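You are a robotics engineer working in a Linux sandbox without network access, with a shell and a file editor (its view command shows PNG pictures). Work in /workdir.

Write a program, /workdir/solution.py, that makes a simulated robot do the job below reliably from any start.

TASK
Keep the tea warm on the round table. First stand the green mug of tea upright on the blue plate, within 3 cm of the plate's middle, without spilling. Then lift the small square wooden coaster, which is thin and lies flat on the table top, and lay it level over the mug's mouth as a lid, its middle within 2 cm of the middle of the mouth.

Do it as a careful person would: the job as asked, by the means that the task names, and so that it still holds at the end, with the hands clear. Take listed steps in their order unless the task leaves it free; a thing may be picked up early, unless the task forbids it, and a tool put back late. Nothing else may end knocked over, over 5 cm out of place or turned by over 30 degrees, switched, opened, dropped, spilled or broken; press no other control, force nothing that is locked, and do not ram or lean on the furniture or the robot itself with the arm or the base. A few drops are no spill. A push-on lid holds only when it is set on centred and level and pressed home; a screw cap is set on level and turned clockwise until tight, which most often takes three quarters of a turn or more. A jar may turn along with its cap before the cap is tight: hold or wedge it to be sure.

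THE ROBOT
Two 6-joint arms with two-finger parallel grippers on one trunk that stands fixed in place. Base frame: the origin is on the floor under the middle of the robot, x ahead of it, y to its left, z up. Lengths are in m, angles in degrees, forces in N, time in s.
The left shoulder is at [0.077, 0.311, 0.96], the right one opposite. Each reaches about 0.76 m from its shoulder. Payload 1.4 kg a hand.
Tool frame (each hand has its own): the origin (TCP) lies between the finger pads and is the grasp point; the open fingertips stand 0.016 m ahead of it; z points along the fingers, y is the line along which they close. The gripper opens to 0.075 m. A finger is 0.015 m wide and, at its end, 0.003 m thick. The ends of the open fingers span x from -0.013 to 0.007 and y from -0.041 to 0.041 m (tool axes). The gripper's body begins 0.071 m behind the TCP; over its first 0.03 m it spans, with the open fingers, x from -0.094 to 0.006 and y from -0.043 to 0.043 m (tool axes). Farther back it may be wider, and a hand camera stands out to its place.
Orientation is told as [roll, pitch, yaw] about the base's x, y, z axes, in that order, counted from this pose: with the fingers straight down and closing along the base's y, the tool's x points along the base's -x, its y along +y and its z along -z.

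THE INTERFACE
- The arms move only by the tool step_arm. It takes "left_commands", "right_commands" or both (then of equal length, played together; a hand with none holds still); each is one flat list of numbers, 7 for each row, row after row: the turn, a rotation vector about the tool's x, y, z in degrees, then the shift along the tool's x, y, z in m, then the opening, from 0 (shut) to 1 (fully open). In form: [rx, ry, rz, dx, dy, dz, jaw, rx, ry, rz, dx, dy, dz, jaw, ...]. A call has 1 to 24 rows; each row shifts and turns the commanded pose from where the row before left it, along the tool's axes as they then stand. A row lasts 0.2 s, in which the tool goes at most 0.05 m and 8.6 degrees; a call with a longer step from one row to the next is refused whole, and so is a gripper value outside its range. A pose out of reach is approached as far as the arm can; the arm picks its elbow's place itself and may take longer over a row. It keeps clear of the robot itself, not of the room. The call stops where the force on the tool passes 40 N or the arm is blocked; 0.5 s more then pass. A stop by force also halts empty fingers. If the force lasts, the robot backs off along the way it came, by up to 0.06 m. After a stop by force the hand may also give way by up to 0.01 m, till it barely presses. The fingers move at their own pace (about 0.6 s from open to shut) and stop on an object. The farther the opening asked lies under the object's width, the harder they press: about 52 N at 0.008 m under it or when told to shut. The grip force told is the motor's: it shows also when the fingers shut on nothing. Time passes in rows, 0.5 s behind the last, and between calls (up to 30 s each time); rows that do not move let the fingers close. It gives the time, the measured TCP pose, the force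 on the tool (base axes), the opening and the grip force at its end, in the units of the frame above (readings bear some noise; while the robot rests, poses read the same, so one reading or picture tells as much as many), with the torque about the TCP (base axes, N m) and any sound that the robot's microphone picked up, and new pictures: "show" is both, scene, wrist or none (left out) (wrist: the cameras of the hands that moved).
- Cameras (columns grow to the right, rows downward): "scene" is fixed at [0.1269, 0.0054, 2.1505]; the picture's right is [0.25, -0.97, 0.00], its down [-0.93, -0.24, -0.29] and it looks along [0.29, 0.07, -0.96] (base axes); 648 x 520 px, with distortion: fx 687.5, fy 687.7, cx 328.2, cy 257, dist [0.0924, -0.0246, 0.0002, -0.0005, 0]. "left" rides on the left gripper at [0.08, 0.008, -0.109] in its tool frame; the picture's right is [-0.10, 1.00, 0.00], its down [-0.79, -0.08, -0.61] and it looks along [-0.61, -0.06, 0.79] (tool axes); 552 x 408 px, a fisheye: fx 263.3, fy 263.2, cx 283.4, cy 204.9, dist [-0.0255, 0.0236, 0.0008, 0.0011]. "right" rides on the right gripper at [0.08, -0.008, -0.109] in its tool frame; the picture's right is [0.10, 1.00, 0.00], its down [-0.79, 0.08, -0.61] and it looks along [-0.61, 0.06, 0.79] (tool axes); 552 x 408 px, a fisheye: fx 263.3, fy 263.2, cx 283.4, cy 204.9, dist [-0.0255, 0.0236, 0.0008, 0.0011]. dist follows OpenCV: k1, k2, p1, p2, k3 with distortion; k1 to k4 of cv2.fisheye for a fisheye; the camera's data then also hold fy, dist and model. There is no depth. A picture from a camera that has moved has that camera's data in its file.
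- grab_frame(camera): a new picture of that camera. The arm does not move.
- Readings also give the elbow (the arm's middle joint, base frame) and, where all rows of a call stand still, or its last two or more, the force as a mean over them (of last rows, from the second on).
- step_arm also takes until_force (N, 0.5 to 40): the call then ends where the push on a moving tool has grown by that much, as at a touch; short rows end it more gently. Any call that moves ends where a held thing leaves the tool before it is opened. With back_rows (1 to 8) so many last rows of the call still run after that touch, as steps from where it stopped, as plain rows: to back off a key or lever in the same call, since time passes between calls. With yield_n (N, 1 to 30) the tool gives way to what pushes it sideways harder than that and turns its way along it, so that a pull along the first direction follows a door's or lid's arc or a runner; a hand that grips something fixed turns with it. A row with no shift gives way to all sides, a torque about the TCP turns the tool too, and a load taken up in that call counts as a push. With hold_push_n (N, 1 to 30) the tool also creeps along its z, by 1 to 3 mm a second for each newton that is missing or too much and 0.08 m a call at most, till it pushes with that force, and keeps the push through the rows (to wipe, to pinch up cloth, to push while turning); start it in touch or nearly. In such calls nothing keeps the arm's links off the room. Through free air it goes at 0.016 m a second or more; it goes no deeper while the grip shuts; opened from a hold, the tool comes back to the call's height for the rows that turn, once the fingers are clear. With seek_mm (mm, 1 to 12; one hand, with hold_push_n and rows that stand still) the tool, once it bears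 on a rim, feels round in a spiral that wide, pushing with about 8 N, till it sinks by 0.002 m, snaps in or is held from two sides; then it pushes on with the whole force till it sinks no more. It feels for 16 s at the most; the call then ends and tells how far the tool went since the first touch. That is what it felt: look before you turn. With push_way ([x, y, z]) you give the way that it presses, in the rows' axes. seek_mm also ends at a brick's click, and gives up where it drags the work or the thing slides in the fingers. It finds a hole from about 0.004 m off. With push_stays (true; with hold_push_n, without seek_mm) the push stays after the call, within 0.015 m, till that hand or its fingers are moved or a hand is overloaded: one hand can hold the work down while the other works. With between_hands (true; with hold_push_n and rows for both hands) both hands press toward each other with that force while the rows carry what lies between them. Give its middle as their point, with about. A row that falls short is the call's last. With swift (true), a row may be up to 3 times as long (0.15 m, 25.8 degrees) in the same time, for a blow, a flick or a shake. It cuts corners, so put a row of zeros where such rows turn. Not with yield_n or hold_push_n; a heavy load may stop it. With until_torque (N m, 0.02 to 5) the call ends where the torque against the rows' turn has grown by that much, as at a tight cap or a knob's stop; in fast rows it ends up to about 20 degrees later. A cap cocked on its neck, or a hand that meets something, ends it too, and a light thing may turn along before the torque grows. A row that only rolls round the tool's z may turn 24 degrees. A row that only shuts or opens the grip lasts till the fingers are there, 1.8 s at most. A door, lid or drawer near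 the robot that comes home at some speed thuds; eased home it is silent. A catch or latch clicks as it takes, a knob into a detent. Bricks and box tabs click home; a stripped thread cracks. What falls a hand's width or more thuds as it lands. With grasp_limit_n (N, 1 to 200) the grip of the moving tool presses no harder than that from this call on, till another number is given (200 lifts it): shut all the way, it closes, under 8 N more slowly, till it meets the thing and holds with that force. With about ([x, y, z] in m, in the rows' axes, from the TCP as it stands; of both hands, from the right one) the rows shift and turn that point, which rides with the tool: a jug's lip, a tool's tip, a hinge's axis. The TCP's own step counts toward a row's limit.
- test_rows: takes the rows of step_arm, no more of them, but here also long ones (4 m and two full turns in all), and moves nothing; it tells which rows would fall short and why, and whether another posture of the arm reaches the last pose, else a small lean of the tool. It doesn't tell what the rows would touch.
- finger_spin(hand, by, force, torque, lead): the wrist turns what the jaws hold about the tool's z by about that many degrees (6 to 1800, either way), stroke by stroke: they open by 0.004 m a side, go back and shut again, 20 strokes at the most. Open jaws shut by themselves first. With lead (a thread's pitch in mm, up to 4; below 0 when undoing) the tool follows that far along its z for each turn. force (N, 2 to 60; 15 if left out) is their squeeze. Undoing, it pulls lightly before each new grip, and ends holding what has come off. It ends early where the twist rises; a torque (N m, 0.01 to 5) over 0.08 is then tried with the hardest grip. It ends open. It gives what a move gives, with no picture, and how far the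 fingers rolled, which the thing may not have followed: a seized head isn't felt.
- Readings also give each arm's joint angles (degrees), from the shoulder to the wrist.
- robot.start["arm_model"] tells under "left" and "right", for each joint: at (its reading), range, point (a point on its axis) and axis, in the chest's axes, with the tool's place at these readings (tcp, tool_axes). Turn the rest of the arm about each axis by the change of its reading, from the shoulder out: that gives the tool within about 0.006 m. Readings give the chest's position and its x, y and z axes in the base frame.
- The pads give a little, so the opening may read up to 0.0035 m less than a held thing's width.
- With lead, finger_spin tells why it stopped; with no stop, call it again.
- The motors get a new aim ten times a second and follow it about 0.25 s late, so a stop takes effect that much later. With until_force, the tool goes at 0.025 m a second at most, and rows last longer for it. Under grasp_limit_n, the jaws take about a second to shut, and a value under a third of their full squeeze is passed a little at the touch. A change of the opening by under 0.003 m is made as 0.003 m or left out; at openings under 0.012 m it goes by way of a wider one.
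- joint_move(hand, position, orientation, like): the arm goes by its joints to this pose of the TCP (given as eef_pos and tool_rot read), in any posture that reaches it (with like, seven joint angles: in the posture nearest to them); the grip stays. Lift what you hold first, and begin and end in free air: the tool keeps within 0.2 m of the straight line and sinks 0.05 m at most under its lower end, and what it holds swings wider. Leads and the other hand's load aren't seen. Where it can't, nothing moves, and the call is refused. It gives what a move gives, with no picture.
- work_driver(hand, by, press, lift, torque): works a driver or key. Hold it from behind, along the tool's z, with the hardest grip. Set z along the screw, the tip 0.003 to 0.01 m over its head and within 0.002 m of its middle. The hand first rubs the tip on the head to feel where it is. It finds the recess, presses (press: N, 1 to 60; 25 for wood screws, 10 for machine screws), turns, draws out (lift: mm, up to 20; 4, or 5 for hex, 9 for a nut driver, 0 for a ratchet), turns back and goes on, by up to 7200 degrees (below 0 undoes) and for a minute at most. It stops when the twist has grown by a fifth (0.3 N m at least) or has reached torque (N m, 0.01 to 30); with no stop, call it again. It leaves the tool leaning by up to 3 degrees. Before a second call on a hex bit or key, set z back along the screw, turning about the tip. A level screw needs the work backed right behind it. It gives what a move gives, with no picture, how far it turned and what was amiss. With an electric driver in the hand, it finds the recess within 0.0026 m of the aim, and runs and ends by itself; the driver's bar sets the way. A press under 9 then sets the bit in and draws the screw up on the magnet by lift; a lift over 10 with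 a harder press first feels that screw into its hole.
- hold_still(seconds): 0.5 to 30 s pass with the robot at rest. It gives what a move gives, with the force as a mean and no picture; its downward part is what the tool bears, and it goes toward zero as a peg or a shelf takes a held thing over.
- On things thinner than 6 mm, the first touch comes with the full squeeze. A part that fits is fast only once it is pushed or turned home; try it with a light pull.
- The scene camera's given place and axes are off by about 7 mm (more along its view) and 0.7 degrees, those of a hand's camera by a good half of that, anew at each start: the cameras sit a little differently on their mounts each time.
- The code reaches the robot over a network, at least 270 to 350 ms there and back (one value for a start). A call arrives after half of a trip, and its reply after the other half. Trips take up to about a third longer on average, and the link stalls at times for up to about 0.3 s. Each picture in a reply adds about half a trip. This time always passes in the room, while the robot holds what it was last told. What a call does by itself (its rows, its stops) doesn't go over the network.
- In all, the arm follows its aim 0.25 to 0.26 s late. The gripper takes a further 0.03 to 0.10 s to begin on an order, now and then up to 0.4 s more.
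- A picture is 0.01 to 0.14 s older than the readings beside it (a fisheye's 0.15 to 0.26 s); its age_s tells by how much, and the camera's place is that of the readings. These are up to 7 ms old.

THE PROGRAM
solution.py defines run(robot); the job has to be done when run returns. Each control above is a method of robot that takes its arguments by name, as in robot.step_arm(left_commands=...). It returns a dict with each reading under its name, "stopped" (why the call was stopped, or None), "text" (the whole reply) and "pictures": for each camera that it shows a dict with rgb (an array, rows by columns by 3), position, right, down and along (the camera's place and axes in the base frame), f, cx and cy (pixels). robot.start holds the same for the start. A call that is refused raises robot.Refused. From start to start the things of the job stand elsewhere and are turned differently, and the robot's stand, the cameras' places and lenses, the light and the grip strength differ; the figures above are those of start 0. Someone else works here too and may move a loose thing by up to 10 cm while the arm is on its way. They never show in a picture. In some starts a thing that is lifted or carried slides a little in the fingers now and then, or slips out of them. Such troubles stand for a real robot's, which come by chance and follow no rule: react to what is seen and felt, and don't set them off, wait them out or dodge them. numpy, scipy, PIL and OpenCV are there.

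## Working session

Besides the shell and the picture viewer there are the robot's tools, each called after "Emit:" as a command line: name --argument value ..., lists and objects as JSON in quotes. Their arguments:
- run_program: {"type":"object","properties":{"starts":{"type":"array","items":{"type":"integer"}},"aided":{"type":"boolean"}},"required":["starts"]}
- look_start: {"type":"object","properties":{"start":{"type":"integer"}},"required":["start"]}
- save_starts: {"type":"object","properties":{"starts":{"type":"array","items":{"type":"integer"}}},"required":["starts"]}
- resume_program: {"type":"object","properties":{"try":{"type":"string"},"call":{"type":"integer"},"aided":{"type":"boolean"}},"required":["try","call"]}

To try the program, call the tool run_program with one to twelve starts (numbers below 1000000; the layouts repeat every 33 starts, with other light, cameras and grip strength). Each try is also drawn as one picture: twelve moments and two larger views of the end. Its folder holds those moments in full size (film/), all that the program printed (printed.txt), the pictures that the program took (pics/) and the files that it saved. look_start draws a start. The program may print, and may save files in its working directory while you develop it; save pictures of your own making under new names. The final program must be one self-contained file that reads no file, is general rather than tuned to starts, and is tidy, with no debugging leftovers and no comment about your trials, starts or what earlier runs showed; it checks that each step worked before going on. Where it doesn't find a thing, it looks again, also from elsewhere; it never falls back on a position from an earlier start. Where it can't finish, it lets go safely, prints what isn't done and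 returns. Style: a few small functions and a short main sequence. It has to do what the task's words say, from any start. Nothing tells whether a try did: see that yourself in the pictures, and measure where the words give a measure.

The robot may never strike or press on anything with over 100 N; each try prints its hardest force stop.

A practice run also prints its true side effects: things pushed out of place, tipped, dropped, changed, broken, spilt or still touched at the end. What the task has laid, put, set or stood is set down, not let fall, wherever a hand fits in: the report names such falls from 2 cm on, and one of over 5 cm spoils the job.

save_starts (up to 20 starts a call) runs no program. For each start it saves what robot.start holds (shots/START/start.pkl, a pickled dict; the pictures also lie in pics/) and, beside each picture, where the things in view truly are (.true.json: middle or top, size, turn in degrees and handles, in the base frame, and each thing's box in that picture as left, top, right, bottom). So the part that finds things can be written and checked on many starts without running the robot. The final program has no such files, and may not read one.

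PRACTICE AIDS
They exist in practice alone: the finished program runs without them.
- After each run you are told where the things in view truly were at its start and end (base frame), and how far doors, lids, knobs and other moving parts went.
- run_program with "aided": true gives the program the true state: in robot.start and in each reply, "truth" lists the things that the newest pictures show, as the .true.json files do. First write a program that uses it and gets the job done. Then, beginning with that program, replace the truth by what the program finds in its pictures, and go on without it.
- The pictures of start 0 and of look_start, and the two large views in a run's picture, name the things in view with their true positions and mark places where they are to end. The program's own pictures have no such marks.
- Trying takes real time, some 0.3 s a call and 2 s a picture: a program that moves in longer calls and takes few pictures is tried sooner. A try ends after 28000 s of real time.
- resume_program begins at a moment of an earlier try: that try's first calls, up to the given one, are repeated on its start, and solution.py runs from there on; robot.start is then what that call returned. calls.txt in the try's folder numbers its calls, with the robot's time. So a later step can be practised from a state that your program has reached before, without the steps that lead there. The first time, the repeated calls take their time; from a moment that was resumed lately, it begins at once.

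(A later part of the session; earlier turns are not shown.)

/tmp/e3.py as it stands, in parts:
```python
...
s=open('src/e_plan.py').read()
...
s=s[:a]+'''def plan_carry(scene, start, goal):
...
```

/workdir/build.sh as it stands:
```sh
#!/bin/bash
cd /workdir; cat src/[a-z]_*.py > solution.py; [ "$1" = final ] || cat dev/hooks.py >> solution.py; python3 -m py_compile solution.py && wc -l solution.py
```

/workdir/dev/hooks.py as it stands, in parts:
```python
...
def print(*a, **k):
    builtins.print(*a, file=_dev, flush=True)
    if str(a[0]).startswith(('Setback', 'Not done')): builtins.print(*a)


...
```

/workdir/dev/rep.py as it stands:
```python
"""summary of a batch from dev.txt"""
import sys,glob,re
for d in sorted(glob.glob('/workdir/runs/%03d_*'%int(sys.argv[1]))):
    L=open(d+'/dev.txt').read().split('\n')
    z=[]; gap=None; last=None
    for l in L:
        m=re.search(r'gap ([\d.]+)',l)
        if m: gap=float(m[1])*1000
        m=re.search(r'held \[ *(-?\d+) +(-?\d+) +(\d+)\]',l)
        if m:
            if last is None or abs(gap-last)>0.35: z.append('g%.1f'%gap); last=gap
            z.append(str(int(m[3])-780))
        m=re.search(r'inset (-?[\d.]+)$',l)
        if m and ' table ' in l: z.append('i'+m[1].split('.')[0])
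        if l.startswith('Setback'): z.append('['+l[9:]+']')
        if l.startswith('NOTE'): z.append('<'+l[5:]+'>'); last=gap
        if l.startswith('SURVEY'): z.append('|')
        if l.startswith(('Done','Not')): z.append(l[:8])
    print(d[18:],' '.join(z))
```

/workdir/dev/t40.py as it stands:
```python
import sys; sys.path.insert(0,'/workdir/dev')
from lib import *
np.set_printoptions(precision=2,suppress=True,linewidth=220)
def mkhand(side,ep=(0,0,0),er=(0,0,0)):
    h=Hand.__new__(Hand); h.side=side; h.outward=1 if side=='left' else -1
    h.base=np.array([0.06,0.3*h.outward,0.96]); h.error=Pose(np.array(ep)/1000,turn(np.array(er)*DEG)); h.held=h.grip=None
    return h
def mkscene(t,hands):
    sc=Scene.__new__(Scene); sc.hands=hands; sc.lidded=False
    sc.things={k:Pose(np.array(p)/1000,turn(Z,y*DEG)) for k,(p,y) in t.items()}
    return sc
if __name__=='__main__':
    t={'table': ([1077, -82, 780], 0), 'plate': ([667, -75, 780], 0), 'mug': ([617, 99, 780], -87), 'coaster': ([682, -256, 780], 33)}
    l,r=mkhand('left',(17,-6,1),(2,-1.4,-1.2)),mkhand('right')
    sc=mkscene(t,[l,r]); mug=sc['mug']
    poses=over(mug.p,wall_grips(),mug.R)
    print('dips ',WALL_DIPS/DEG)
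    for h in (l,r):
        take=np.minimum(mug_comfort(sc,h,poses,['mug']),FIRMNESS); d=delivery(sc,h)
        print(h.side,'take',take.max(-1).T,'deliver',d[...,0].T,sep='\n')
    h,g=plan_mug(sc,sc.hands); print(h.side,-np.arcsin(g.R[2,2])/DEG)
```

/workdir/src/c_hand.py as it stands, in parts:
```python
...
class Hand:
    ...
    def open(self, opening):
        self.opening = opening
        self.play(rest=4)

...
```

```bash
cd /workdir; python3 - <<'E'
import re,collections
for f in ('none','mug'):
    L=[l.split() for l in open('dev/mc_%s.txt'%f)]
    print(f,collections.Counter(len(l)-2 for l in L))
    print(' multi:',collections.Counter(l[0] for l in L if len(l)>3))
    last=[(float(l[-1].split('/')[1]),l) for l in L if '/' in l[-1]]
    for c,l in sorted(last)[:8]: print('  ',' '.join(l))
    print(' dips',sorted(collections.Counter(int(l[-1][1:3]) for c,l in last).items()))
    for l in L:
        if len(l)>4: print('  ',' '.join(l))
L=[l.strip() for l in open('dev/mc_co.txt')]
print(collections.Counter(l.count('|') for l in L))
for l in sorted(L,key=lambda l:float(l.split()[-1]))[:8]: print(l)
print()
for l in sorted(L,key=lambda l:float(l.split()[-3]))[:8]: print(l)
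print()
for l in L:
    if l.count('|')>3: print(l)
E
export OMP_NUM_THREADS=1 OPENBLAS_NUM_THREADS=1; timeout 500 python3 dev/t41.py plate 4 1 > dev/mc_plate.txt;  grep -E "LOOP|SETB" dev/mc_plate.txt; wc -l dev/mc_plate.txt
```

```text
none Counter({1: 343, 2: 53})
 multi: Counter({'9': 12, '17': 12, '29': 12, '31': 11, '19': 3, '25': 3})
   9 11 l52/3.9 r30/0.2
   9 9 l58/4.3 r32/0.4
   23 8 l32/0.5
   19 4 l36/0.6
   31 2 l54/3.7 r34/0.6
   9 2 l56/4.0 r28/0.6
   9 3 l52/4.0 r30/0.6
   9 7 l52/4.2 r28/0.6
 dips [(28, 5), (30, 6), (32, 10), (34, 10), (36, 23), (38, 27), (40, 25), (42, 18), (44, 27), (46, 40), (48, 33), (50, 30), (52, 16), (54, 21), (56, 12), (58, 93)]
mug Counter({1: 236, 2: 27, 10: 1})
 multi: Counter({'9': 7, '29': 7, '31': 7, '17': 4, '19': 1, '23': 1, '25': 1})
   9 5 l46/4.2 r30/0.2
   14 3 l38/0.6
   31 3 l42/4.0 r36/0.6
   9 3 l48/4.5 r30/0.6
   9 6 l46/4.4 r28/0.6
   19 1 l38/0.7
   31 7 l36/3.5 r32/0.7
   9 0 l34/3.2 r28/0.7
 dips [(24, 3), (28, 7), (30, 8), (32, 11), (34, 9), (36, 18), (38, 15), (40, 22), (42, 10), (44, 13), (46, 21), (48, 22), (50, 20), (52, 19), (54, 12), (56, 9), (58, 44)]
   9 2 SETBACK the mug or the plate is out of reach
Counter({2: 204, 3: 52, 4: 8})
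18 0 l58/3.8 | r60 d0.21 | pinch r 1.4 lay 0.2
18 1 l58/1.9 | r60 d0.15 | pinch r 1.5 lay 0.3
18 3 l58/3.3 | r60 d0.14 | r60 d0.01 | pinch r 0.9 lay 0.4
18 4 l58/3.6 | r60 d0.06 | pinch r 1.0 lay 0.4
3 6 l58/2.2 | r60 d0.14 | pinch r 1.1 lay 0.6
18 5 l58/3.0 | r60 d0.05 | r60 d0.10 | pinch r 1.4 lay 0.6
18 7 l58/3.2 | r60 d0.16 | pinch r 1.4 lay 0.6
28 2 l58/5.0 | r60 d0.12 | pinch r 1.4 lay 0.6

18 3 l58/3.3 | r60 d0.14 | r60 d0.01 | pinch r 0.9 lay 0.4
18 4 l58/3.6 | r60 d0.06 | pinch r 1.0 lay 0.4
3 6 l58/2.2 | r60 d0.14 | pinch r 1.1 lay 0.6
6 7 l58/1.7 | r60 d0.12 | pinch r 1.1 lay 1.0
9 2 l56/4.0 r28/0.6 | r60 d0.09 | pinch r 1.1 lay 1.2
18 2 l58/3.9 | r60 d0.19 | pinch r 1.1 lay 0.8
21 1 l44/1.4 | r60 d0.12 | pinch r 1.1 lay 1.2
21 4 l42/1.2 | r60 d0.08 | pinch r 1.1 lay 1.1

2 4 l50/1.5 | r52 d0.06 | r60 d0.06 | r60 d0.07 | pinch r 1.7 lay 1.1
11 6 l44/1.3 | r50 d0.06 | r60 d0.06 | r60 d0.14 | pinch r 1.8 lay 0.9
13 4 l58/1.5 | r52 d0.06 | r60 d0.06 | r60 d0.09 | pinch r 1.7 lay 1.2
24 1 l40/1.0 | r50 d0.06 | r60 d0.06 | r60 d0.09 | pinch r 1.5 lay 1.2
27 1 l48/1.6 | r48 d0.06 | r58 d0.06 | r60 d0.08 | pinch r 1.5 lay 1.1
29 1 l58/3.1 r50/1.6 | r52 d0.06 | r60 d0.06 | r60 d0.07 | pinch r 1.9 lay 1.2
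29 5 l58/3.6 r50/1.6 | r46 d0.06 | r58 d0.06 | r60 d0.10 | pinch r 1.6 lay 1.2
31 6 l54/4.1 r36/1.3 | r54 d0.06 | r60 d0.06 | r60 d0.07 | pinch r 2.4 lay 1.2
24 0 SETBACK the mug or the plate is out of reach
31 0 SETBACK the mug or the plate is out of reach
132 dev/mc_plate.txt
```

```bash
cd /workdir; ./build.sh; cat > dev/score.py <<'E'
"""paste-free scoring is not possible: the true places come with the tool's reply; give: plate xy, mug xy yaw, lid xy"""
import sys,numpy as np
for l in sys.stdin:
    if not l.strip(): continue
    n,px,py,mx,my,yaw,cx,cy=map(float,l.split()); a=np.radians(yaw)
    b=np.array([mx-0.018*np.cos(a),my-0.018*np.sin(a)])
    print('%d: body-plate %.0f mm, middle-plate %.0f mm, lid-mouth %.0f mm'%(n,1000*np.hypot(*(b-[px,py])),1000*np.hypot(mx-px,my-py),1000*np.hypot(*(b-[cx,cy]))))
E
python3 dev/score.py <<'E'
103 .577 -.002 .58 -.02 -106 .582 .009
104 .538 -.058 .537 -.078 -109 .539 -.056
105 .539 -.011 .537 -.03 -114 .539 -.025
106 .516 .016 .51 -.004 -119 .517 .025
108 .73 -.082 .733 -.101 -97 .729 -.078
118 .616 -.098 .611 -.111 -122 .615 -.089
128 .644 -.11 .641 -.12 -125 .645 -.098
129 .553 -.082 .548 -.104 -115 .55 -.079
131 .545 -.067 .545 -.085 -107 .539 -.06
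163 .691 -.048 .687 -.061 -107 .686 -.036
141 .73 -.082 .73 -.094 -102 .728 -.071
E
```

```text
1298 solution.py
103: body-plate 8 mm, middle-plate 18 mm, lid-mouth 12 mm
104: body-plate 6 mm, middle-plate 20 mm, lid-mouth 6 mm
105: body-plate 6 mm, middle-plate 19 mm, lid-mouth 13 mm
106: body-plate 5 mm, middle-plate 21 mm, lid-mouth 13 mm
108: body-plate 5 mm, middle-plate 19 mm, lid-mouth 8 mm
118: body-plate 5 mm, middle-plate 14 mm, lid-mouth 9 mm
128: body-plate 9 mm, middle-plate 10 mm, lid-mouth 10 mm
129: body-plate 6 mm, middle-plate 23 mm, lid-mouth 10 mm
131: body-plate 5 mm, middle-plate 18 mm, lid-mouth 14 mm
163: body-plate 4 mm, middle-plate 14 mm, lid-mouth 10 mm
141: body-plate 7 mm, middle-plate 12 mm, lid-mouth 8 mm
```

Emit:
run_program --starts '[149,182,151,157,161,174,196,183,155,144,156,153]'

```text
start 149: the program ran to its end; ended at 278 s after 149 calls; force stops 0; side effects: none; picture: runs/031_start149/film.png
truly, at the start (base frame, m): green mug middle [0.607, 0.138, 0.826], turned -90.0 degrees; waffle plate top [0.65, -0.07, 0.786], turned -90.0 degrees; wooden coaster middle [0.667, -0.251, 0.783], turned -146.0 degrees; side plate middle [0.65, -0.07, 0.79], turned -90.0 degrees
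truly, at the end (base frame, m): green mug middle [0.649, -0.086, 0.832], turned -113.0 degrees; waffle plate top [0.65, -0.07, 0.786], turned -90.0 degrees; wooden coaster middle [0.652, -0.058, 0.881], turned 158.0 degrees
truly, parts that move: bamboo turntable turns from 0 (shut) to 360 (open) degrees: 0 at the start, 0 to 0 on the way, 0 at the end
Setback: the right hand doesn't see the coaster where it was

start 182: the program ran to its end; ended at 234 s after 130 calls; force stops 0; side effects: none; picture: runs/031_start182/film.png
truly, at the start (base frame, m): green mug middle [0.607, 0.138, 0.826], turned -90.0 degrees; waffle plate top [0.65, -0.07, 0.786], turned -90.0 degrees; wooden coaster middle [0.667, -0.251, 0.783], turned -146.0 degrees
truly, at the end (base frame, m): green mug middle [0.647, -0.088, 0.832], turned -108.0 degrees; waffle plate top [0.65, -0.07, 0.786], turned -90.0 degrees; wooden coaster middle [0.643, -0.074, 0.881], turned -109.0 degrees
truly, parts that move: bamboo turntable turns from 0 (shut) to 360 (open) degrees: 0 at the start, 0 to 0 on the way, 0 at the end

start 151: the program ran to its end; ended at 169 s after 94 calls; force stops 0; side effects: none; picture: runs/031_start151/film.png
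truly, at the start (base frame, m): green mug middle [0.511, 0.195, 0.826], turned -90.0 degrees; waffle plate top [0.616, -0.098, 0.786], turned -97.0 degrees; wooden coaster middle [0.565, -0.284, 0.783], turned -87.0 degrees; side plate middle [0.616, -0.098, 0.79], turned -97.0 degrees
truly, at the end (base frame, m): green mug middle [0.613, -0.114, 0.832], turned -124.0 degrees; waffle plate top [0.616, -0.098, 0.786], turned -97.0 degrees; wooden coaster middle [0.618, -0.095, 0.881], turned -160.0 degrees
truly, parts that move: bamboo turntable turns from 0 (shut) to 360 (open) degrees: 0 at the start, 0 to 0 on the way, 0 at the end
Setback: the right hand doesn't see the coaster where it was

start 157: the program ran to its end; ended at 166 s after 92 calls; force stops 0; side effects: none; picture: runs/031_start157/film.png
truly, at the start (base frame, m): green mug middle [0.697, 0.2, 0.826], turned -90.0 degrees; waffle plate top [0.618, -0.087, 0.786], turned 6.0 degrees; wooden coaster middle [0.638, -0.271, 0.783], turned 170.0 degrees; side plate middle [0.618, -0.087, 0.79], turned 6.0 degrees
truly, at the end (base frame, m): green mug middle [0.619, -0.108, 0.832], turned -107.0 degrees; waffle plate top [0.618, -0.087, 0.786], turned 7.0 degrees; wooden coaster middle [0.619, -0.086, 0.881], turned 104.0 degrees
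truly, parts that move: bamboo turntable turns from 0 (shut) to 360 (open) degrees: 0 at the start, 0 to 0 on the way, 0 at the end

start 161: the program ran to its end; ended at 281 s after 146 calls; force stops 0; side effects: none; picture: runs/031_start161/film.png
truly, at the start (base frame, m): green mug middle [0.613, 0.167, 0.826], turned -90.0 degrees; waffle plate top [0.644, -0.11, 0.786], turned -71.0 degrees; wooden coaster middle [0.689, -0.34, 0.783], turned -1.0 degrees; side plate middle [0.644, -0.11, 0.79], turned -71.0 degrees
truly, at the end (base frame, m): green mug middle [0.637, -0.122, 0.832], turned -115.0 degrees; waffle plate top [0.644, -0.11, 0.786], turned -71.0 degrees; wooden coaster middle [0.642, -0.097, 0.881], turned -86.0 degrees
truly, parts that move: bamboo turntable turns from 0 (shut) to 360 (open) degrees: 0 at the start, 0 to 0 on the way, 0 at the end
Setback: the right hand doesn't see the coaster where it was

start 174: the program ran to its end; ended at 218 s after 117 calls; force stops 0; side effects: none; picture: runs/031_start174/film.png
truly, at the start (base frame, m): green mug middle [0.642, 0.15, 0.826], turned -90.0 degrees; waffle plate top [0.73, -0.082, 0.786], turned -100.0 degrees; wooden coaster middle [0.573, -0.295, 0.783], turned 173.0 degrees
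truly, at the end (base frame, m): green mug middle [0.732, -0.099, 0.832], turned -99.0 degrees; waffle plate top [0.73, -0.082, 0.786], turned -100.0 degrees; wooden coaster middle [0.727, -0.075, 0.881], turned 99.0 degrees
truly, parts that move: bamboo turntable turns from 0 (shut) to 360 (open) degrees: 0 at the start, 0 to 0 on the way, 0 at the end
Setback: the right hand doesn't see the coaster where it was

start 196: the program ran to its end; ended at 207 s after 115 calls; force stops 0; side effects: none; picture: runs/031_start196/film.png
truly, at the start (base frame, m): green mug middle [0.648, 0.232, 0.826], turned -90.0 degrees; waffle plate top [0.691, -0.048, 0.786], turned 165.0 degrees; wooden coaster middle [0.663, -0.248, 0.783], turned 59.0 degrees; side plate middle [0.691, -0.048, 0.79], turned 165.0 degrees
truly, at the end (base frame, m): green mug middle [0.687, -0.063, 0.832], turned -109.0 degrees; waffle plate top [0.691, -0.048, 0.786], turned 165.0 degrees; wooden coaster middle [0.685, -0.036, 0.881], turned 0.0 degrees
truly, parts that move: bamboo turntable turns from 0 (shut) to 360 (open) degrees: 0 at the start, 0 to 0 on the way, 0 at the end

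start 183: the program ran to its end; ended at 157 s after 89 calls; force stops 0; side effects: none; picture: runs/031_start183/film.png
truly, at the start (base frame, m): green mug middle [0.562, 0.2, 0.826], turned -90.0 degrees; waffle plate top [0.491, -0.047, 0.786], turned 0.0 degrees; wooden coaster middle [0.562, -0.262, 0.783], turned 156.0 degrees; side plate middle [0.491, -0.047, 0.79], turned 0.0 degrees
truly, at the end (base frame, m): green mug middle [0.485, -0.064, 0.832], turned -119.0 degrees; waffle plate top [0.491, -0.047, 0.786], turned 0.0 degrees; wooden coaster middle [0.491, -0.039, 0.881], turned 70.0 degrees

start 155: the program ran to its end; ended at 152 s after 82 calls; force stops 0; side effects: none; picture: runs/031_start155/film.png
truly, at the start (base frame, m): green mug middle [0.637, 0.17, 0.826], turned -90.0 degrees; waffle plate top [0.672, -0.013, 0.786], turned 180.0 degrees; wooden coaster middle [0.549, -0.225, 0.783], turned 138.0 degrees
truly, at the end (base frame, m): green mug middle [0.678, -0.03, 0.832], turned -94.0 degrees; waffle plate top [0.672, -0.013, 0.786], turned 180.0 degrees; wooden coaster middle [0.668, -0.001, 0.881], turned 74.0 degrees
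truly, parts that move: bamboo turntable turns from 0 (shut) to 360 (open) degrees: 0 at the start, 0 to 0 on the way, 0 at the end

start 144: the program ran to its end; ended at 160 s after 92 calls; force stops 0; side effects: none; picture: runs/031_start144/film.png
truly, at the start (base frame, m): green mug middle [0.561, 0.208, 0.826], turned -90.0 degrees; waffle plate top [0.546, -0.056, 0.786], turned -5.0 degrees; wooden coaster middle [0.593, -0.24, 0.783], turned -60.0 degrees; side plate middle [0.546, -0.056, 0.79], turned -5.0 degrees
truly, at the end (base frame, m): green mug middle [0.544, -0.078, 0.832], turned -111.0 degrees; waffle plate top [0.546, -0.056, 0.786], turned -5.0 degrees; wooden coaster middle [0.557, -0.056, 0.881], turned -136.0 degrees
truly, parts that move: bamboo turntable turns from 0 (shut) to 360 (open) degrees: 0 at the start, 0 to 0 on the way, 0 at the end

start 156: the program ran to its end; ended at 166 s after 90 calls; force stops 0; side effects: none; picture: runs/031_start156/film.png
truly, at the start (base frame, m): green mug middle [0.663, 0.237, 0.826], turned -90.0 degrees; waffle plate top [0.657, 0.005, 0.786], turned 5.0 degrees; wooden coaster middle [0.659, -0.189, 0.783], turned 73.0 degrees; side plate middle [0.657, 0.005, 0.79], turned 5.0 degrees
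truly, at the end (base frame, m): green mug middle [0.661, -0.01, 0.832], turned -102.0 degrees; waffle plate top [0.657, 0.005, 0.786], turned 5.0 degrees; wooden coaster middle [0.655, 0.007, 0.881], turned 15.0 degrees
truly, parts that move: bamboo turntable turns from 0 (shut) to 360 (open) degrees: 0 at the start, 0 to 0 on the way, 0 at the end
Setback: the right hand doesn't see the coaster where it was

start 153: the program ran to its end; ended at 201 s after 113 calls; force stops 0; side effects: none; picture: runs/031_start153/film.png
truly, at the start (base frame, m): green mug middle [0.565, 0.166, 0.826], turned -90.0 degrees; waffle plate top [0.617, -0.024, 0.786], turned -78.0 degrees; wooden coaster middle [0.51, -0.276, 0.783], turned 96.0 degrees; side plate middle [0.617, -0.024, 0.79], turned -78.0 degrees
truly, at the end (base frame, m): green mug middle [0.617, -0.041, 0.832], turned -103.0 degrees; waffle plate top [0.617, -0.024, 0.786], turned -78.0 degrees; wooden coaster middle [0.621, -0.018, 0.881], turned 44.0 degrees
truly, parts that move: bamboo turntable turns from 0 (shut) to 360 (open) degrees: 0 at the start, 0 to 0 on the way, 0 at the end
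```

```bash
cd /workdir; python3 dev/score.py <<'E'
149 .65 -.07 .649 -.086 -113 .652 -.058
182 .65 -.07 .647 -.088 -108 .643 -.074
151 .616 -.098 .613 -.114 -124 .618 -.095
157 .618 -.087 .619 -.108 -107 .619 -.086
161 .644 -.11 .637 -.122 -115 .642 -.097
174 .73 -.082 .732 -.099 -99 .727 -.075
196 .691 -.048 .687 -.063 -109 .685 -.036
183 .491 -.047 .485 -.064 -119 .491 -.039
155 .672 -.013 .678 -.03 -94 .668 -.001
144 .546 -.056 .544 -.078 -111 .557 -.056
156 .657 .005 .661 -.01 -102 .655 .007
153 .617 -.024 .617 -.041 -103 .621 -.018
E
python3 dev/rep.py 31 | cut -c1-700
```

```text
149: body-plate 6 mm, middle-plate 16 mm, lid-mouth 12 mm
182: body-plate 3 mm, middle-plate 18 mm, lid-mouth 10 mm
151: body-plate 7 mm, middle-plate 16 mm, lid-mouth 7 mm
157: body-plate 7 mm, middle-plate 21 mm, lid-mouth 7 mm
161: body-plate 4 mm, middle-plate 14 mm, lid-mouth 9 mm
174: body-plate 5 mm, middle-plate 17 mm, lid-mouth 10 mm
196: body-plate 3 mm, middle-plate 16 mm, lid-mouth 13 mm
183: body-plate 3 mm, middle-plate 18 mm, lid-mouth 10 mm
155: body-plate 7 mm, middle-plate 18 mm, lid-mouth 16 mm
144: body-plate 7 mm, middle-plate 22 mm, lid-mouth 8 mm
156: body-plate 8 mm, middle-plate 16 mm, lid-mouth 10 mm
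153: body-plate 4 mm, middle-plate 17 mm, lid-mouth 5 mm
start144 | <dip 50 gap 0.0071> 5 13 12 16 17 9 | <press dip 59> i108 i47 i30 i20 i19 i18 i14 | g4.7 58 147 127 110 97 | Done: th
start149 | <dip 58 gap 0.0059> 12 9 13 0 | <dip 38 gap 0.0089> 7 14 g7.8 12 13 14 12 | [the right hand doesn't see the coaster where it was] | <press dip 50> i166 i158 i151 | <press dip 61> i112 i97 | <press dip 60> i42 i24 i20 | g4.4 61 141 126 110 98 | Done: th
start151 | <dip 36 gap 0.0071> 5 7 8 13 23 19 9 | [the right hand doesn't see the coaster where it was] | <press dip 60> i51 i31 i25 | g4.4 58 141 128 111 100 | Done: th
start153 | <dip 42 gap 0.0085> 9 13 11 15 16 8 | <press dip 60> i39 i28 | g4.4 59 137 122 112 100 | 152 147 125 109 98 | Done: th
start155 | <dip 35 gap 0.0072> 2 9 18 22 8 | <press dip 60> i43 i32 i28 | g4.4 61 138 124 108 96 | Done: th
start156 | <dip 39 gap 0.0083> 3 11 16 19 10 | [the right hand doesn't see the coaster where it was] | <press dip 54> i83 i36 i24 | g4.5 56 138 124 109 98 | Done: th
start157 | <dip 33 gap 0.0070> 1 19 7 10 6 8 23 9 | <press dip 60> i66 i34 i30 i29 i25 | g4.7 58 144 128 108 99 | Done: th
start161 | <dip 58 gap 0.0069> 9 14 15 14 3 | <lean [551  38 780] [0. 0.] 95/133 96/133 20/128 22/129 true tilt None> <dip 54 gap 0.0061> 13 17 17 9 | [the right hand doesn't see the coaster where it was] | <press dip 52> i160 i146 | <press dip 60> i111 i100 i97 | <press dip 60> i44 i32 i27 | g4.6 56 137 128 108 99 | Done: th
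start174 | <dip 52 gap 0.0066> 15 12 g5.7 5 13 4 | <dip 28 gap 0.0075> 4 10 13 17 9 | [the right hand doesn't see the coaster where it was] | <press dip 60> i69 i35 i27 | g4.5 63 145 123 112 98 | Done: th
start182 | <dip 59 gap 0.0067> 11 16 g4.6 9 g4.1 9 | <dip 34 gap 0.0087> g8.1 4 6 9 19 9 | <press dip 60> i113 i103 i99 | <press dip 60> i43 i30 i24 i19 | g4.6 55 154 128 107 100 | Done: th
start183 | <dip 58 gap 0.0074> 5 17 10 13 16 9 | <press dip 60> i71 i33 i29 i29 i28 | g4.6 59 153 128 108 100 | Done: th
start196 | <dip 55 gap 0.0074> 5 17 10 12 11 3 | <dip 37 gap 0.0072> 3 11 20 14 8 | <press dip 58> i77 i36 i28 | g4.8 55 140 123 114 99 | Done: th
```

```bash
cd /workdir; grep -v "^ *[0-9]* t.* picture" runs/031_start153/dev.txt | cut -c1-300 | tail -42; for d in runs/029* runs/030* runs/031*; do echo $d $(grep SURVEY $d/dev.txt | tail -1 | python3 -c "
import sys,ast,numpy as np
l=sys.stdin.read(); t=ast.literal_eval(l[7:l.index('}')+1]); m,c,p=(np.array(t[k][0][:2]) for k in ('mug','coaster','plate')); print('lid',c-m,round(np.hypot(*(c-m))),'mug',m-p,round(np.hypot(*(m-p))))"); done
```

```text
 64 t123 r travel/drive/drive [544  -2 928] miss [-1  3 -2] F [-4.3, -4.1, 3.7] gap 0.0044 trim [0. 0. 0. 0. 0. 0.]  q [ 44.6  59.    5.   18.9 -70.2  82.3]
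   look 065_right mug err [-10  -6  -2] [-0.3 -0.8  1. ] chg [ 18   1 -12] miss [ 17   4 -14] [-2.2 -2.5  0.2] t23/45 p79/81 m73/129|t23/43 p79/81 m75/129|c57/68|c58/68 held [621  -7 917] tilt [-2.7  2. ] grip [19 -1 56] 
 67 t126 r move/drive/drive [546  -6 906] miss [ 1 -1 -4] F [4.4, 3.2, -4.8] gap 0.0044 trim [0. 0. 0. 0. 0. 0.]  q [ 45.6  54.8  10.2  28.2 -71.8  92.1]
   look 068_right mug err [-9 -8 -3] [-0.  -0.5  1. ] chg [ 1 -2 -2] miss [ 2 -2 -6] [-0.4  0.8 -0.2] t17/24 p67/70 m47/88|t17/24 p66/70 m48/88|c56/64|c56/64 held [606 -14 902] tilt [0.7 0.2] grip [19 -1 56] 
 70 t129 r move/drive/drive [544  -5 892] miss [-1  0  0] F [-3.0, -3.0, 3.6] gap 0.0044 trim [ 0.  -0.2  0.2 -0.2  0.   0.1]  q [ 46.2  57.6   9.6  24.5 -72.2  91.6]
   look 071_right mug err [-8 -9 -2] [-0.  -0.5  0.9] chg [1 0 1] miss [0 0 1] [ 0.2 -0.1  0.3] t10/16 p66/70 m68/82|t9/16 p65/70 m68/82|c56/60|c56/60 held [603 -11 892] tilt [-0.2 -0.3] grip [19 -1 56] 
 73 t133 r move/drive/drive [545  -4 880] miss [0 1 4] F [-1.7, -3.9, 3.2] gap 0.0044 trim [ 0.  -0.1 -0.  -0.2 -0.1 -0. ]  q [ 46.2  60.4   8.4  22.2 -72.2  91.6]
   look 074_right mug err [-8 -9 -2] [-0.1 -0.6  1. ] chg [0 0 1] miss [0 1 5] [ 0.5 -0.6  0.1] t4/10 p61/66 m45/56|t4/9 p61/65 m45/56|c53/58|c52/58 held [604 -11 880] tilt [-0.8 -0.9] grip [19 -1 57] 
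 76 t136 r set_down/let_go/relax [545  -4 881] miss [0 0 1] F [1.1, 0.2, -1.0] gap 0.0044 trim [0. 0. 0. 0. 0. 0.]  q [ 46.2  60.2   8.4  22.3 -72.2  91.6]
 77 t138 r set_down/let_go/open [545  -4 881] miss [0 0 1] F [0.2, -2.4, 0.0] gap 0.0396 trim [0. 0. 0. 0. 0. 0.]  q [ 46.2  60.2   8.4  22.3 -72.2  91.6]
 78 t140 r move/drive/drive [491  21 883] miss [1 0 3] F [1.9, 3.0, -2.5] gap 0.0396 trim [0. 0. 0. 0. 0. 0.]  q [ 53.3  58.5  13.4  18.1 -79.2  91.5]
 80 t148 r travel/drive/drive [ 331 -429 1033] miss [1 1 3] F [-2.3, 1.2, -1.7] gap 0.0396 trim [0. 0. 0. 0. 0. 0.]  q [-30.4  -6.3   9.7 154.1  23.5 -44.7]
   look 082_right plate err [-10  -9   4] [ 2.9 -0.9 -0.1] chg [-2  0  5] miss [-1  0  9] [ 2.5 -1.1 -1.2] t215/293 p37/38 m28/36 c4/5|t215/293 p37/38 m28/36 c4/5  inset 249.0
SURVEY {'table': ([946, -25, 780], 0), 'plate': ([603, -28, 780], 0), 'mug': ([606, -29, 786], -102), 'coaster': ([604, -11, 878], 39)} inset 247 m9/41 c56/58 p95/99 t215/293 p37/38 m28/36 c4/5 t215/293 p37/38 m28/36 c4/5
 83 t155 l travel/drive/drive [593  89 990] miss [-1  1  2] F [-3.7, -0.1, -0.6] gap 0.0403 trim [0. 0. 0. 0. 0. 0.]  q [ -3.8  55.5 -26.   84.2 -67.6 -69.5]
   look 084_left coaster err [-23  -2   3] [ 0.5 -2.9 -0.2] chg [-3  2  0] miss [-4  3  3] [ 0.7 -1.1  0.4] t44/80 p59/90 m35/120 c44/56|t44/80 p60/90 m35/119 c49/56  
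 85 t158 l move/drive/drive [594  90 938] miss [0 2 1] F [-0.7, 0.2, 2.4] gap 0.0403 trim [0. 0. 0. 0. 0. 0.]  q [ -3.9  61.8 -24.9  75.8 -68.  -71.4]
   look 086_left coaster err [-22  -2   3] [ 0.4 -2.8 -0.1] chg [1 0 0] miss [1 2 1] [-0.  -0.4  0.4] t39/66 p63/64 m43/121 c35/52|t39/66 p63/65 m43/121 c35/52  
 87 t162 l move/drive/drive [595  89 889] miss [1 1 0] F [-11.4, 1.0, 3.4] gap 0.0403 trim [-0.1  0.1 -0.2  0.2 -0.  -0. ]  q [ -4.   67.9 -25.5  71.1 -68.  -71.2]
 88 t164 l move/drive/drive [604  50 884] miss [-1  0  0] F [-9.5, 2.2, 2.6] gap 0.0403 trim [-0.1  0.1 -0.  -0.1 -0.1 -0.1]  q [ -7.9  72.6 -32.8  70.3 -64.8 -75. ]
 89 t166 l pinch/pinch/open [607  49 892] miss [ 1 -1  8] F [-1.8, 0.3, 2.1] gap 0.0048 trim [-0.1  0.1 -0.1 -0.1  0.  -0. ]  q [ -7.9  72.8 -34.1  68.9 -65.3 -75.8]
 90 t167 l pinch/pinch/relax [607  49 893] miss [0 1 1] F [-3.3, 0.1, 0.8] gap 0.0044 trim [0. 0. 0. 0. 0. 0.]  q [ -7.8  72.9 -34.3  68.7 -65.5 -76. ]
 91 t168 l move/drive/drive [607  49 894] miss [1 0 2] F [-1.3, 0.1, 1.1] gap 0.0044 trim [0. 0. 0. 0. 0. 0.]  q [ -7.8  72.8 -34.3  68.5 -65.5 -76. ]
 92 t170 l move/drive/drive [607  50 921] miss [ 0  1 -6] F [3.5, -0.9, -3.9] gap 0.0044 trim [0. 0. 0. 0. 0. 0.]  q [ -7.9  68.9 -33.5  73.1 -65.2 -75.7]
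 93 t171 l move/drive/drive [617  11 943] miss [-1  0  1] F [-11.6, 2.4, -0.2] gap 0.0044 trim [-0.  -0.2 -0.  -0.1 -0.1 -0.1]  q [-11.4  72.4 -44.8  77.9 -62.  -78. ]
   look 094_left table err [-22  -2   1] [ 0.3 -2.8 -0.5] chg [ 0  0 -2] miss [-1  0  0] [-0.1 -0.3 -0.6] t48/87 p39/39 m101/142|t49/88 p39/39 m101/142|c66/71|c66/71 held [615 -48 932] tilt [ 0.7 -6.8] grip [17  3 57] 
 96 t176 l travel/drive/drive [598  38 928] miss [-1 -1 -3] F [-6.6, 0.2, 1.1] gap 0.0044 trim [0. 0. 0. 0. 0. 0.]  q [ -9.5  65.4 -18.2  44.7 -58.  -91.2]
   look 097_left mug err [-25  -5   2] [ 0.5 -2.9 -0.6] chg [-3 -3  1] miss [-4 -3 -1] [ 0.4  0.1 -0.2] t38/59 p52/51 m99/132|t38/59 p52/51 m97/132|c62/65|c62/65 held [600 -25 927] tilt [ 0.1 -0.4] grip [17  3 57] 
 99 t179 l move/drive/drive [600  38 908] miss [ 0  0 -3] F [-8.4, 1.0, 3.4] gap 0.0044 trim [0. 0. 0. 0. 0. 0.]  q [ -9.1  69.4 -20.6  42.7 -58.1 -91.5]
   look 100_left mug err [-25  -4   2] [ 0.5 -2.8 -0.5] chg [0 0 0] miss [ 0  1 -3] [0.2 0.1 0.2] t21/42 p62/63 m78/129|t21/41 p62/63 m78/129|c61/67|c61/67 held [605 -21 905] tilt [ 0.1 -0.2] grip [18  3 58] 
102 t182 l move/drive/drive [600  38 892] miss [ 1 -1 -1] F [-2.8, 0.5, 2.7] gap 0.0044 trim [-0.  -0.1  0.1 -0.1  0.  -0.1]  q [ -9.2  72.1 -22.2  41.4 -58.1 -91.5]
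   look 103_left mug err [-24  -3   2] [ 0.5 -2.6 -0.5] chg [0 1 0] miss [1 1 0] [ 0.1  0.1 -0.1] t15/16 p60/65 m54/88|t15/16 p60/65 m54/88|c60/65|c60/65 held [606 -22 889] tilt [ 0.1 -0.1] grip [18  3 58] 
105 t186 l move/drive/drive [601  39 880] miss [0 0 3] F [-4.6, 0.8, 3.1] gap 0.0044 trim [ 0.  -0.2  0.3 -0.3  0.  -0.3]  q [ -9.2  74.3 -23.3  39.7 -58.1 -91.7]
   look 106_left mug err [-24  -2   2] [ 0.5 -2.7 -0.5] chg [0 1 0] miss [0 0 3] [-0.2 -0.5  0. ] t12/12 p58/64 m44/57|t12/12 p58/64 m44/57|c61/65|c61/65 held [606 -22 878] tilt [-0.4  0. ] grip [18  3 58] 
108 t189 l set_down/let_go/relax [601  39 881] miss [ 0 -1  0] F [-2.6, 0.4, 0.5] gap 0.0044 trim [0. 0. 0. 0. 0. 0.]  q [ -9.3  74.3 -23.4  39.8 -58.  -91.6]
109 t191 l set_down/let_go/open [601  39 881] miss [ 0 -1  0] F [-1.7, -0.6, 0.3] gap 0.0396 trim [0. 0. 0. 0. 0. 0.]  q [ -9.3  74.3 -23.4  39.8 -58.  -91.6]
110 t193 l move/drive/drive [579  94 882] miss [ 0 -1  1] F [6.3, -1.5, -3.1] gap 0.0396 trim [0. 0. 0. 0. 0. 0.]  q [ -3.7  68.5 -10.2  32.6 -63.3 -91.6]
111 t198 l travel/drive/drive [ 334  429 1033] miss [ 4 -1  3] F [1.6, -0.3, 1.7] gap 0.0396 trim [0. 0. 0. 0. 0. 0.]  q [ 30.3   0.4   3.8 155.6 -23.4  45.1]
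   look 113_right plate err [-14  -6   4] [ 3.  -0.9 -0.6] chg [-4  3  0] miss [-4  3  8] [ 2.6 -1.  -1.7] t217/303 p37/38 m16/20 c0/0|t219/303 p37/38 m18/20 c0/0  inset 249.6
SURVEY {'table': ([946, -25, 780], 0), 'plate': ([603, -28, 780], 0), 'mug': ([606, -28, 786], -102), 'coaster': ([606, -22, 878], 45)} inset 249 m4/39 c66/65 p99/99 t217/303 p37/38 m16/20 c0/0 t219/303 p37/38 m18/20 c0/0
Done: the mug stands on the plate with the coaster on it as a lid.
cpu 11 s
runs/029_start100 lid [-1 13] 13 mug [ 2 -1] 2
runs/029_start102 lid [-6 9] 11 mug [2 0] 2
runs/029_start119 lid [-1 14] 14 mug [ 0 -1] 1
runs/029_start120 lid [-3 12] 12 mug [ 4 -3] 5
runs/029_start121 lid [-8 12] 14 mug [ 1 -2] 2
runs/029_start122 lid [-5 10] 11 mug [4 2] 4
runs/029_start123 lid [-11 9] 14 mug [3 2] 4
runs/029_start124 lid [-1 5] 5 mug [ 3 -1] 3
runs/029_start126 lid [-6 7] 9 mug [ 7 -2] 7
runs/029_start127 lid [-10 8] 13 mug [ 2 -2] 3
runs/029_start150 lid [-3 12] 12 mug [4 0] 4
runs/029_start99 lid [-3 6] 7 mug [ 4 -2] 4
runs/030_start103 lid [-2 12] 12 mug [ 7 -1] 7
runs/030_start104 lid [-5 4] 6 mug [ 5 -3] 6
runs/030_start105 lid [ -6 -12] 13 mug [ 5 -2] 5
runs/030_start106 lid [-2 17] 17 mug [ 1 -7] 7
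runs/030_start108 lid [-3 3] 4 mug [3 2] 4
runs/030_start116 lid [ 58 -354] 359 mug [-44 173] 179
runs/030_start118 lid [-5 8] 9 mug [4 1] 4
runs/030_start128 lid [-6 7] 9 mug [6 3] 7
runs/030_start129 lid [-6 8] 10 mug [ 2 -6] 6
runs/030_start131 lid [-13 6] 14 mug [5 2] 5
runs/030_start141 lid [-4 2] 4 mug [1 8] 8
runs/030_start163 lid [-6 8] 10 mug [-1 4] 4
runs/031_start144 lid [7 3] 8 mug [ 4 -3] 5
runs/031_start149 lid [-3 16] 16 mug [ 4 -2] 4
runs/031_start151 lid [-3 4] 5 mug [ 4 -2] 4
runs/031_start153 lid [0 6] 6 mug [3 0] 3
runs/031_start155 lid [-10 13] 16 mug [5 1] 5
runs/031_start156 lid [-10 1] 10 mug [7 2] 7
runs/031_start157 lid [-2 3] 4 mug [ 3 -3] 4
runs/031_start161 lid [-2 8] 8 mug [-1 5] 5
runs/031_start174 lid [-8 5] 9 mug [4 3] 5
runs/031_start182 lid [-9 -2] 9 mug [ 2 -1] 2
runs/031_start183 lid [-3 10] 10 mug [ 2 -2] 3
runs/031_start196 lid [-5 10] 11 mug [-1 3] 3
```

```bash
cd /workdir; grep -E "SURVEY|held" runs/031_start153/dev.txt | sed 's/.*held/held/' | cut -c1-220 | head -16; cat > dev/t42.py <<'E'
import sys,glob,ast,re,numpy as np
true={}
for l in open('/workdir/dev/ends.txt'):
    n,px,py,mx,my,yaw,cx,cy=map(float,l.split()); a=np.radians(yaw)
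    b=np.array([mx-0.018*np.cos(a),my-0.018*np.sin(a)]); true[int(n)]=(1000*(b-[px,py]),1000*([cx,cy]-b))
for d in sorted(glob.glob('/workdir/runs/0[23]*')):
    n=int(d.split('start')[1])
    if n not in true: continue
    L=open(d+'/dev.txt').read().split('\n'); S=[ast.literal_eval(l[7:l.index('}')+1]) for l in L if l.startswith('SURVEY')]
    i=next(k for k,t in enumerate(S) if t['coaster'][0][2]>850); a,b=S[i-1],S[i]
    g=lambda t,k:np.array(t[k][0][:2])
    print(n,'true mug',true[n][0].round(),'scene cam',g(a,'mug')-g(a,'plate'),'hand cam',g(b,'mug')-g(b,'plate'),'| lid true',true[n][1].round(),'vs scene mug',g(b,'coaster')-g(a,'mug'),'vs hand mug',g(b,'coaster')-g(b,'mug'))
E
cat > dev/ends.txt <<'E'
150 .491 -.047 .488 -.062 -120 .493 -.037
99 .61 -.043 .613 -.063 -101 .612 -.04
100 .63 .005 .631 -.012 -104 .632 .016
102 .525 .003 .52 -.012 -113 .521 .012
119 .591 -.034 .59 -.053 -99 .59 -.021
120 .617 -.024 .619 -.043 -101 .618 -.016
121 .666 .038 .666 .021 -100 .659 .047
122 .672 -.013 .676 -.029 -94 .671 -.002
123 .657 .005 .657 -.011 -103 .65 .015
124 .618 -.087 .618 -.103 -110 .619 -.081
126 .601 -.013 .605 -.033 -103 .602 -.007
127 .491 .054 .486 .036 -118 .484 .06
103 .577 -.002 .58 -.02 -106 .582 .009
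104 .538 -.058 .537 -.078 -109 .539 -.056
105 .539 -.011 .537 -.03 -114 .539 -.025
106 .516 .016 .51 -.004 -119 .517 .025
108 .73 -.082 .733 -.101 -97 .729 -.078
118 .616 -.098 .611 -.111 -122 .615 -.089
128 .644 -.11 .641 -.12 -125 .645 -.098
129 .553 -.082 .548 -.104 -115 .55 -.079
131 .545 -.067 .545 -.085 -107 .539 -.06
163 .691 -.048 .687 -.061 -107 .686 -.036
141 .73 -.082 .73 -.094 -102 .728 -.071
149 .65 -.07 .649 -.086 -113 .652 -.058
182 .65 -.07 .647 -.088 -108 .643 -.074
151 .616 -.098 .613 -.114 -124 .618 -.095
157 .618 -.087 .619 -.108 -107 .619 -.086
161 .644 -.11 .637 -.122 -115 .642 -.097
174 .73 -.082 .732 -.099 -99 .727 -.075
196 .691 -.048 .687 -.063 -109 .685 -.036
183 .491 -.047 .485 -.064 -119 .491 -.039
155 .672 -.013 .678 -.03 -94 .668 -.001
144 .546 -.056 .544 -.078 -111 .557 -.056
156 .657 .005 .661 -.01 -102 .655 .007
153 .617 -.024 .617 -.041 -103 .621 -.018
E
python3 dev/t42.py
```

```text
SURVEY {'table': ([946, -25, 780], 0), 'plate': ([603, -28, 780], 0), 'mug': ([548, 179, 780], -90), 'coaster': ([498, -283, 780], 6)} inset 72 t254/278 p99/99 m37/37 c44/63
held [538 175 789] tilt [1.2 0.1] grip [ 60 -36  50] 
held [547 180 793] tilt [-0.4 -0.1] grip [ 60 -37  50] 
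held [557 148 791] tilt [-0.   0.1] grip [ 59 -37  50] 
held [604 -23 795] tilt [ 0.4 -0.1] grip [ 59 -36  49] 
held [602 -26 796] tilt [ 0.5 -0.4] grip [ 59 -36  49] 
held [603 -27 788] tilt [ 0.1 -0. ] grip [ 59 -36  49] 
SURVEY {'table': ([946, -25, 780], 0), 'plate': ([603, -28, 780], 0), 'mug': ([607, -29, 786], -102), 'coaster': ([498, -283, 780], 6)} inset 73 m37/40 p99/99 m37/40 c45/63
SURVEY {'table': ([946, -25, 780], 0), 'plate': ([603, -28, 780], 0), 'mug': ([607, -29, 786], -102), 'coaster': ([457, -298, 780], 6)} inset 29 m37/40 p99/99 m37/40 c42/63
held [ 492 -277  839] tilt [ 9.5 10. ] grip [ 5 -2 65] 
held [621  -7 917] tilt [-2.7  2. ] grip [19 -1 56] 
held [606 -14 902] tilt [0.7 0.2] grip [19 -1 56] 
held [603 -11 892] tilt [-0.2 -0.3] grip [19 -1 56] 
held [604 -11 880] tilt [-0.8 -0.9] grip [19 -1 57] 
SURVEY {'table': ([946, -25, 780], 0), 'plate': ([603, -28, 780], 0), 'mug': ([606, -29, 786], -102), 'coaster': ([604, -11, 878], 39)} inset 247 m9/41 c56/58 p95/99 t215/293 p37/38 m28/36 c4/5 t215/293 p37/38 m28/36 c4/
held [615 -48 932] tilt [ 0.7 -6.8] grip [17  3 57] 
100 true mug [5. 0.] scene cam [4 0] hand cam [ 2 -1] | lid true [-3. 11.] vs scene mug [-3 12] vs hand mug [-1 13]
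102 true mug [2. 2.] scene cam [ 2 -1] hand cam [2 0] | lid true [-6.  7.] vs scene mug [-6 10] vs hand mug [-6  9]
119 true mug [ 2. -1.] scene cam [ 1 -4] hand cam [ 0 -1] | lid true [-3. 14.] vs scene mug [-2 17] vs hand mug [-1 14]
120 true mug [ 5. -1.] scene cam [ 5 -2] hand cam [ 4 -3] | lid true [-4.  9.] vs scene mug [-4 11] vs hand mug [-3 12]
121 true mug [3. 1.] scene cam [ 2 -1] hand cam [ 1 -2] | lid true [-10.   8.] vs scene mug [-9 11] vs hand mug [-8 12]
122 true mug [5. 2.] scene cam [6 1] hand cam [4 2] | lid true [-6.  9.] vs scene mug [-7 11] vs hand mug [-5 10]
123 true mug [4. 2.] scene cam [3 1] hand cam [3 2] | lid true [-11.   8.] vs scene mug [-11  10] vs hand mug [-11   9]
124 true mug [6. 1.] scene cam [ 6 -1] hand cam [ 3 -1] | lid true [-5.  5.] vs scene mug [-4  6] vs hand mug [-1  5]
126 true mug [ 8. -2.] scene cam [ 6 -5] hand cam [ 7 -2] | lid true [-7.  8.] vs scene mug [-5 10] vs hand mug [-6  7]
127 true mug [ 3. -2.] scene cam [ 2 -3] hand cam [ 2 -2] | lid true [-10.   8.] vs scene mug [-10   9] vs hand mug [-10   8]
150 true mug [6. 1.] scene cam [5 1] hand cam [4 0] | lid true [-4.  9.] vs scene mug [-4 11] vs hand mug [-3 12]
99 true mug [ 6. -2.] scene cam [ 6 -3] hand cam [ 4 -2] | lid true [-4.  5.] vs scene mug [-4  7] vs hand mug [-3  6]
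103 true mug [ 8. -1.] scene cam [ 8 -2] hand cam [ 7 -1] | lid true [-3. 12.] vs scene mug [-3 13] vs hand mug [-2 12]
104 true mug [ 5. -3.] scene cam [ 5 -5] hand cam [ 5 -3] | lid true [-4.  5.] vs scene mug [-5  6] vs hand mug [-5  4]
105 true mug [ 5. -3.] scene cam [ 4 -3] hand cam [ 5 -2] | lid true [ -5. -11.] vs scene mug [ -5 -11] vs hand mug [ -6 -12]
106 true mug [ 3. -4.] scene cam [ 0 -5] hand cam [ 1 -7] | lid true [-2. 13.] vs scene mug [-1 15] vs hand mug [-2 17]
108 true mug [ 5. -1.] scene cam [ 5 -2] hand cam [3 2] | lid true [-6.  5.] vs scene mug [-5  7] vs hand mug [-3  3]
118 true mug [5. 2.] scene cam [4 1] hand cam [4 1] | lid true [-6.  7.] vs scene mug [-5  8] vs hand mug [-5  8]
128 true mug [7. 5.] scene cam [7 2] hand cam [6 3] | lid true [-6.  7.] vs scene mug [-7  8] vs hand mug [-6  7]
129 true mug [ 3. -6.] scene cam [ 1 -7] hand cam [ 2 -6] | lid true [-6.  9.] vs scene mug [-5  9] vs hand mug [-6  8]
131 true mug [ 5. -1.] scene cam [4 0] hand cam [5 2] | lid true [-11.   8.] vs scene mug [-12   8] vs hand mug [-13   6]
141 true mug [4. 6.] scene cam [2 4] hand cam [1 8] | lid true [-6.  5.] vs scene mug [-5  6] vs hand mug [-4  2]
163 true mug [1. 4.] scene cam [-1  4] hand cam [-1  4] | lid true [-6.  8.] vs scene mug [-6  8] vs hand mug [-6  8]
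144 true mug [ 4. -5.] scene cam [ 5 -5] hand cam [ 4 -3] | lid true [7. 5.] vs scene mug [6 5] vs hand mug [7 3]
149 true mug [6. 1.] scene cam [5 0] hand cam [ 4 -2] | lid true [-4. 11.] vs scene mug [-4 14] vs hand mug [-3 16]
151 true mug [ 7. -1.] scene cam [ 5 -3] hand cam [ 4 -2] | lid true [-5.  4.] vs scene mug [-4  5] vs hand mug [-3  4]
153 true mug [4. 1.] scene cam [ 4 -1] hand cam [ 3 -1] | lid true [-0.  5.] vs scene mug [-3 18] vs hand mug [-2 18]
155 true mug [7. 1.] scene cam [7 2] hand cam [5 1] | lid true [-11.  11.] vs scene mug [-12  12] vs hand mug [-10  13]
156 true mug [8. 3.] scene cam [6 2] hand cam [7 2] | lid true [-10.  -1.] vs scene mug [-9  1] vs hand mug [-10   1]
157 true mug [ 6. -4.] scene cam [ 7 -6] hand cam [ 3 -3] | lid true [-5.  5.] vs scene mug [-6  6] vs hand mug [-2  3]
161 true mug [1. 4.] scene cam [-1  4] hand cam [-1  5] | lid true [-3.  9.] vs scene mug [-2  9] vs hand mug [-2  8]
174 true mug [5. 1.] scene cam [4 1] hand cam [4 3] | lid true [-8.  6.] vs scene mug [-8  7] vs hand mug [-8  5]
182 true mug [ 3. -1.] scene cam [ 3 -1] hand cam [ 2 -1] | lid true [-10.  -3.] vs scene mug [-10  -2] vs hand mug [-9 -2]
183 true mug [ 3. -1.] scene cam [ 1 -3] hand cam [ 2 -2] | lid true [-3.  9.] vs scene mug [-2 11] vs hand mug [-3 10]
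196 true mug [2. 2.] scene cam [1 2] hand cam [-1  3] | lid true [-8. 10.] vs scene mug [-7 11] vs hand mug [-5 10]
```

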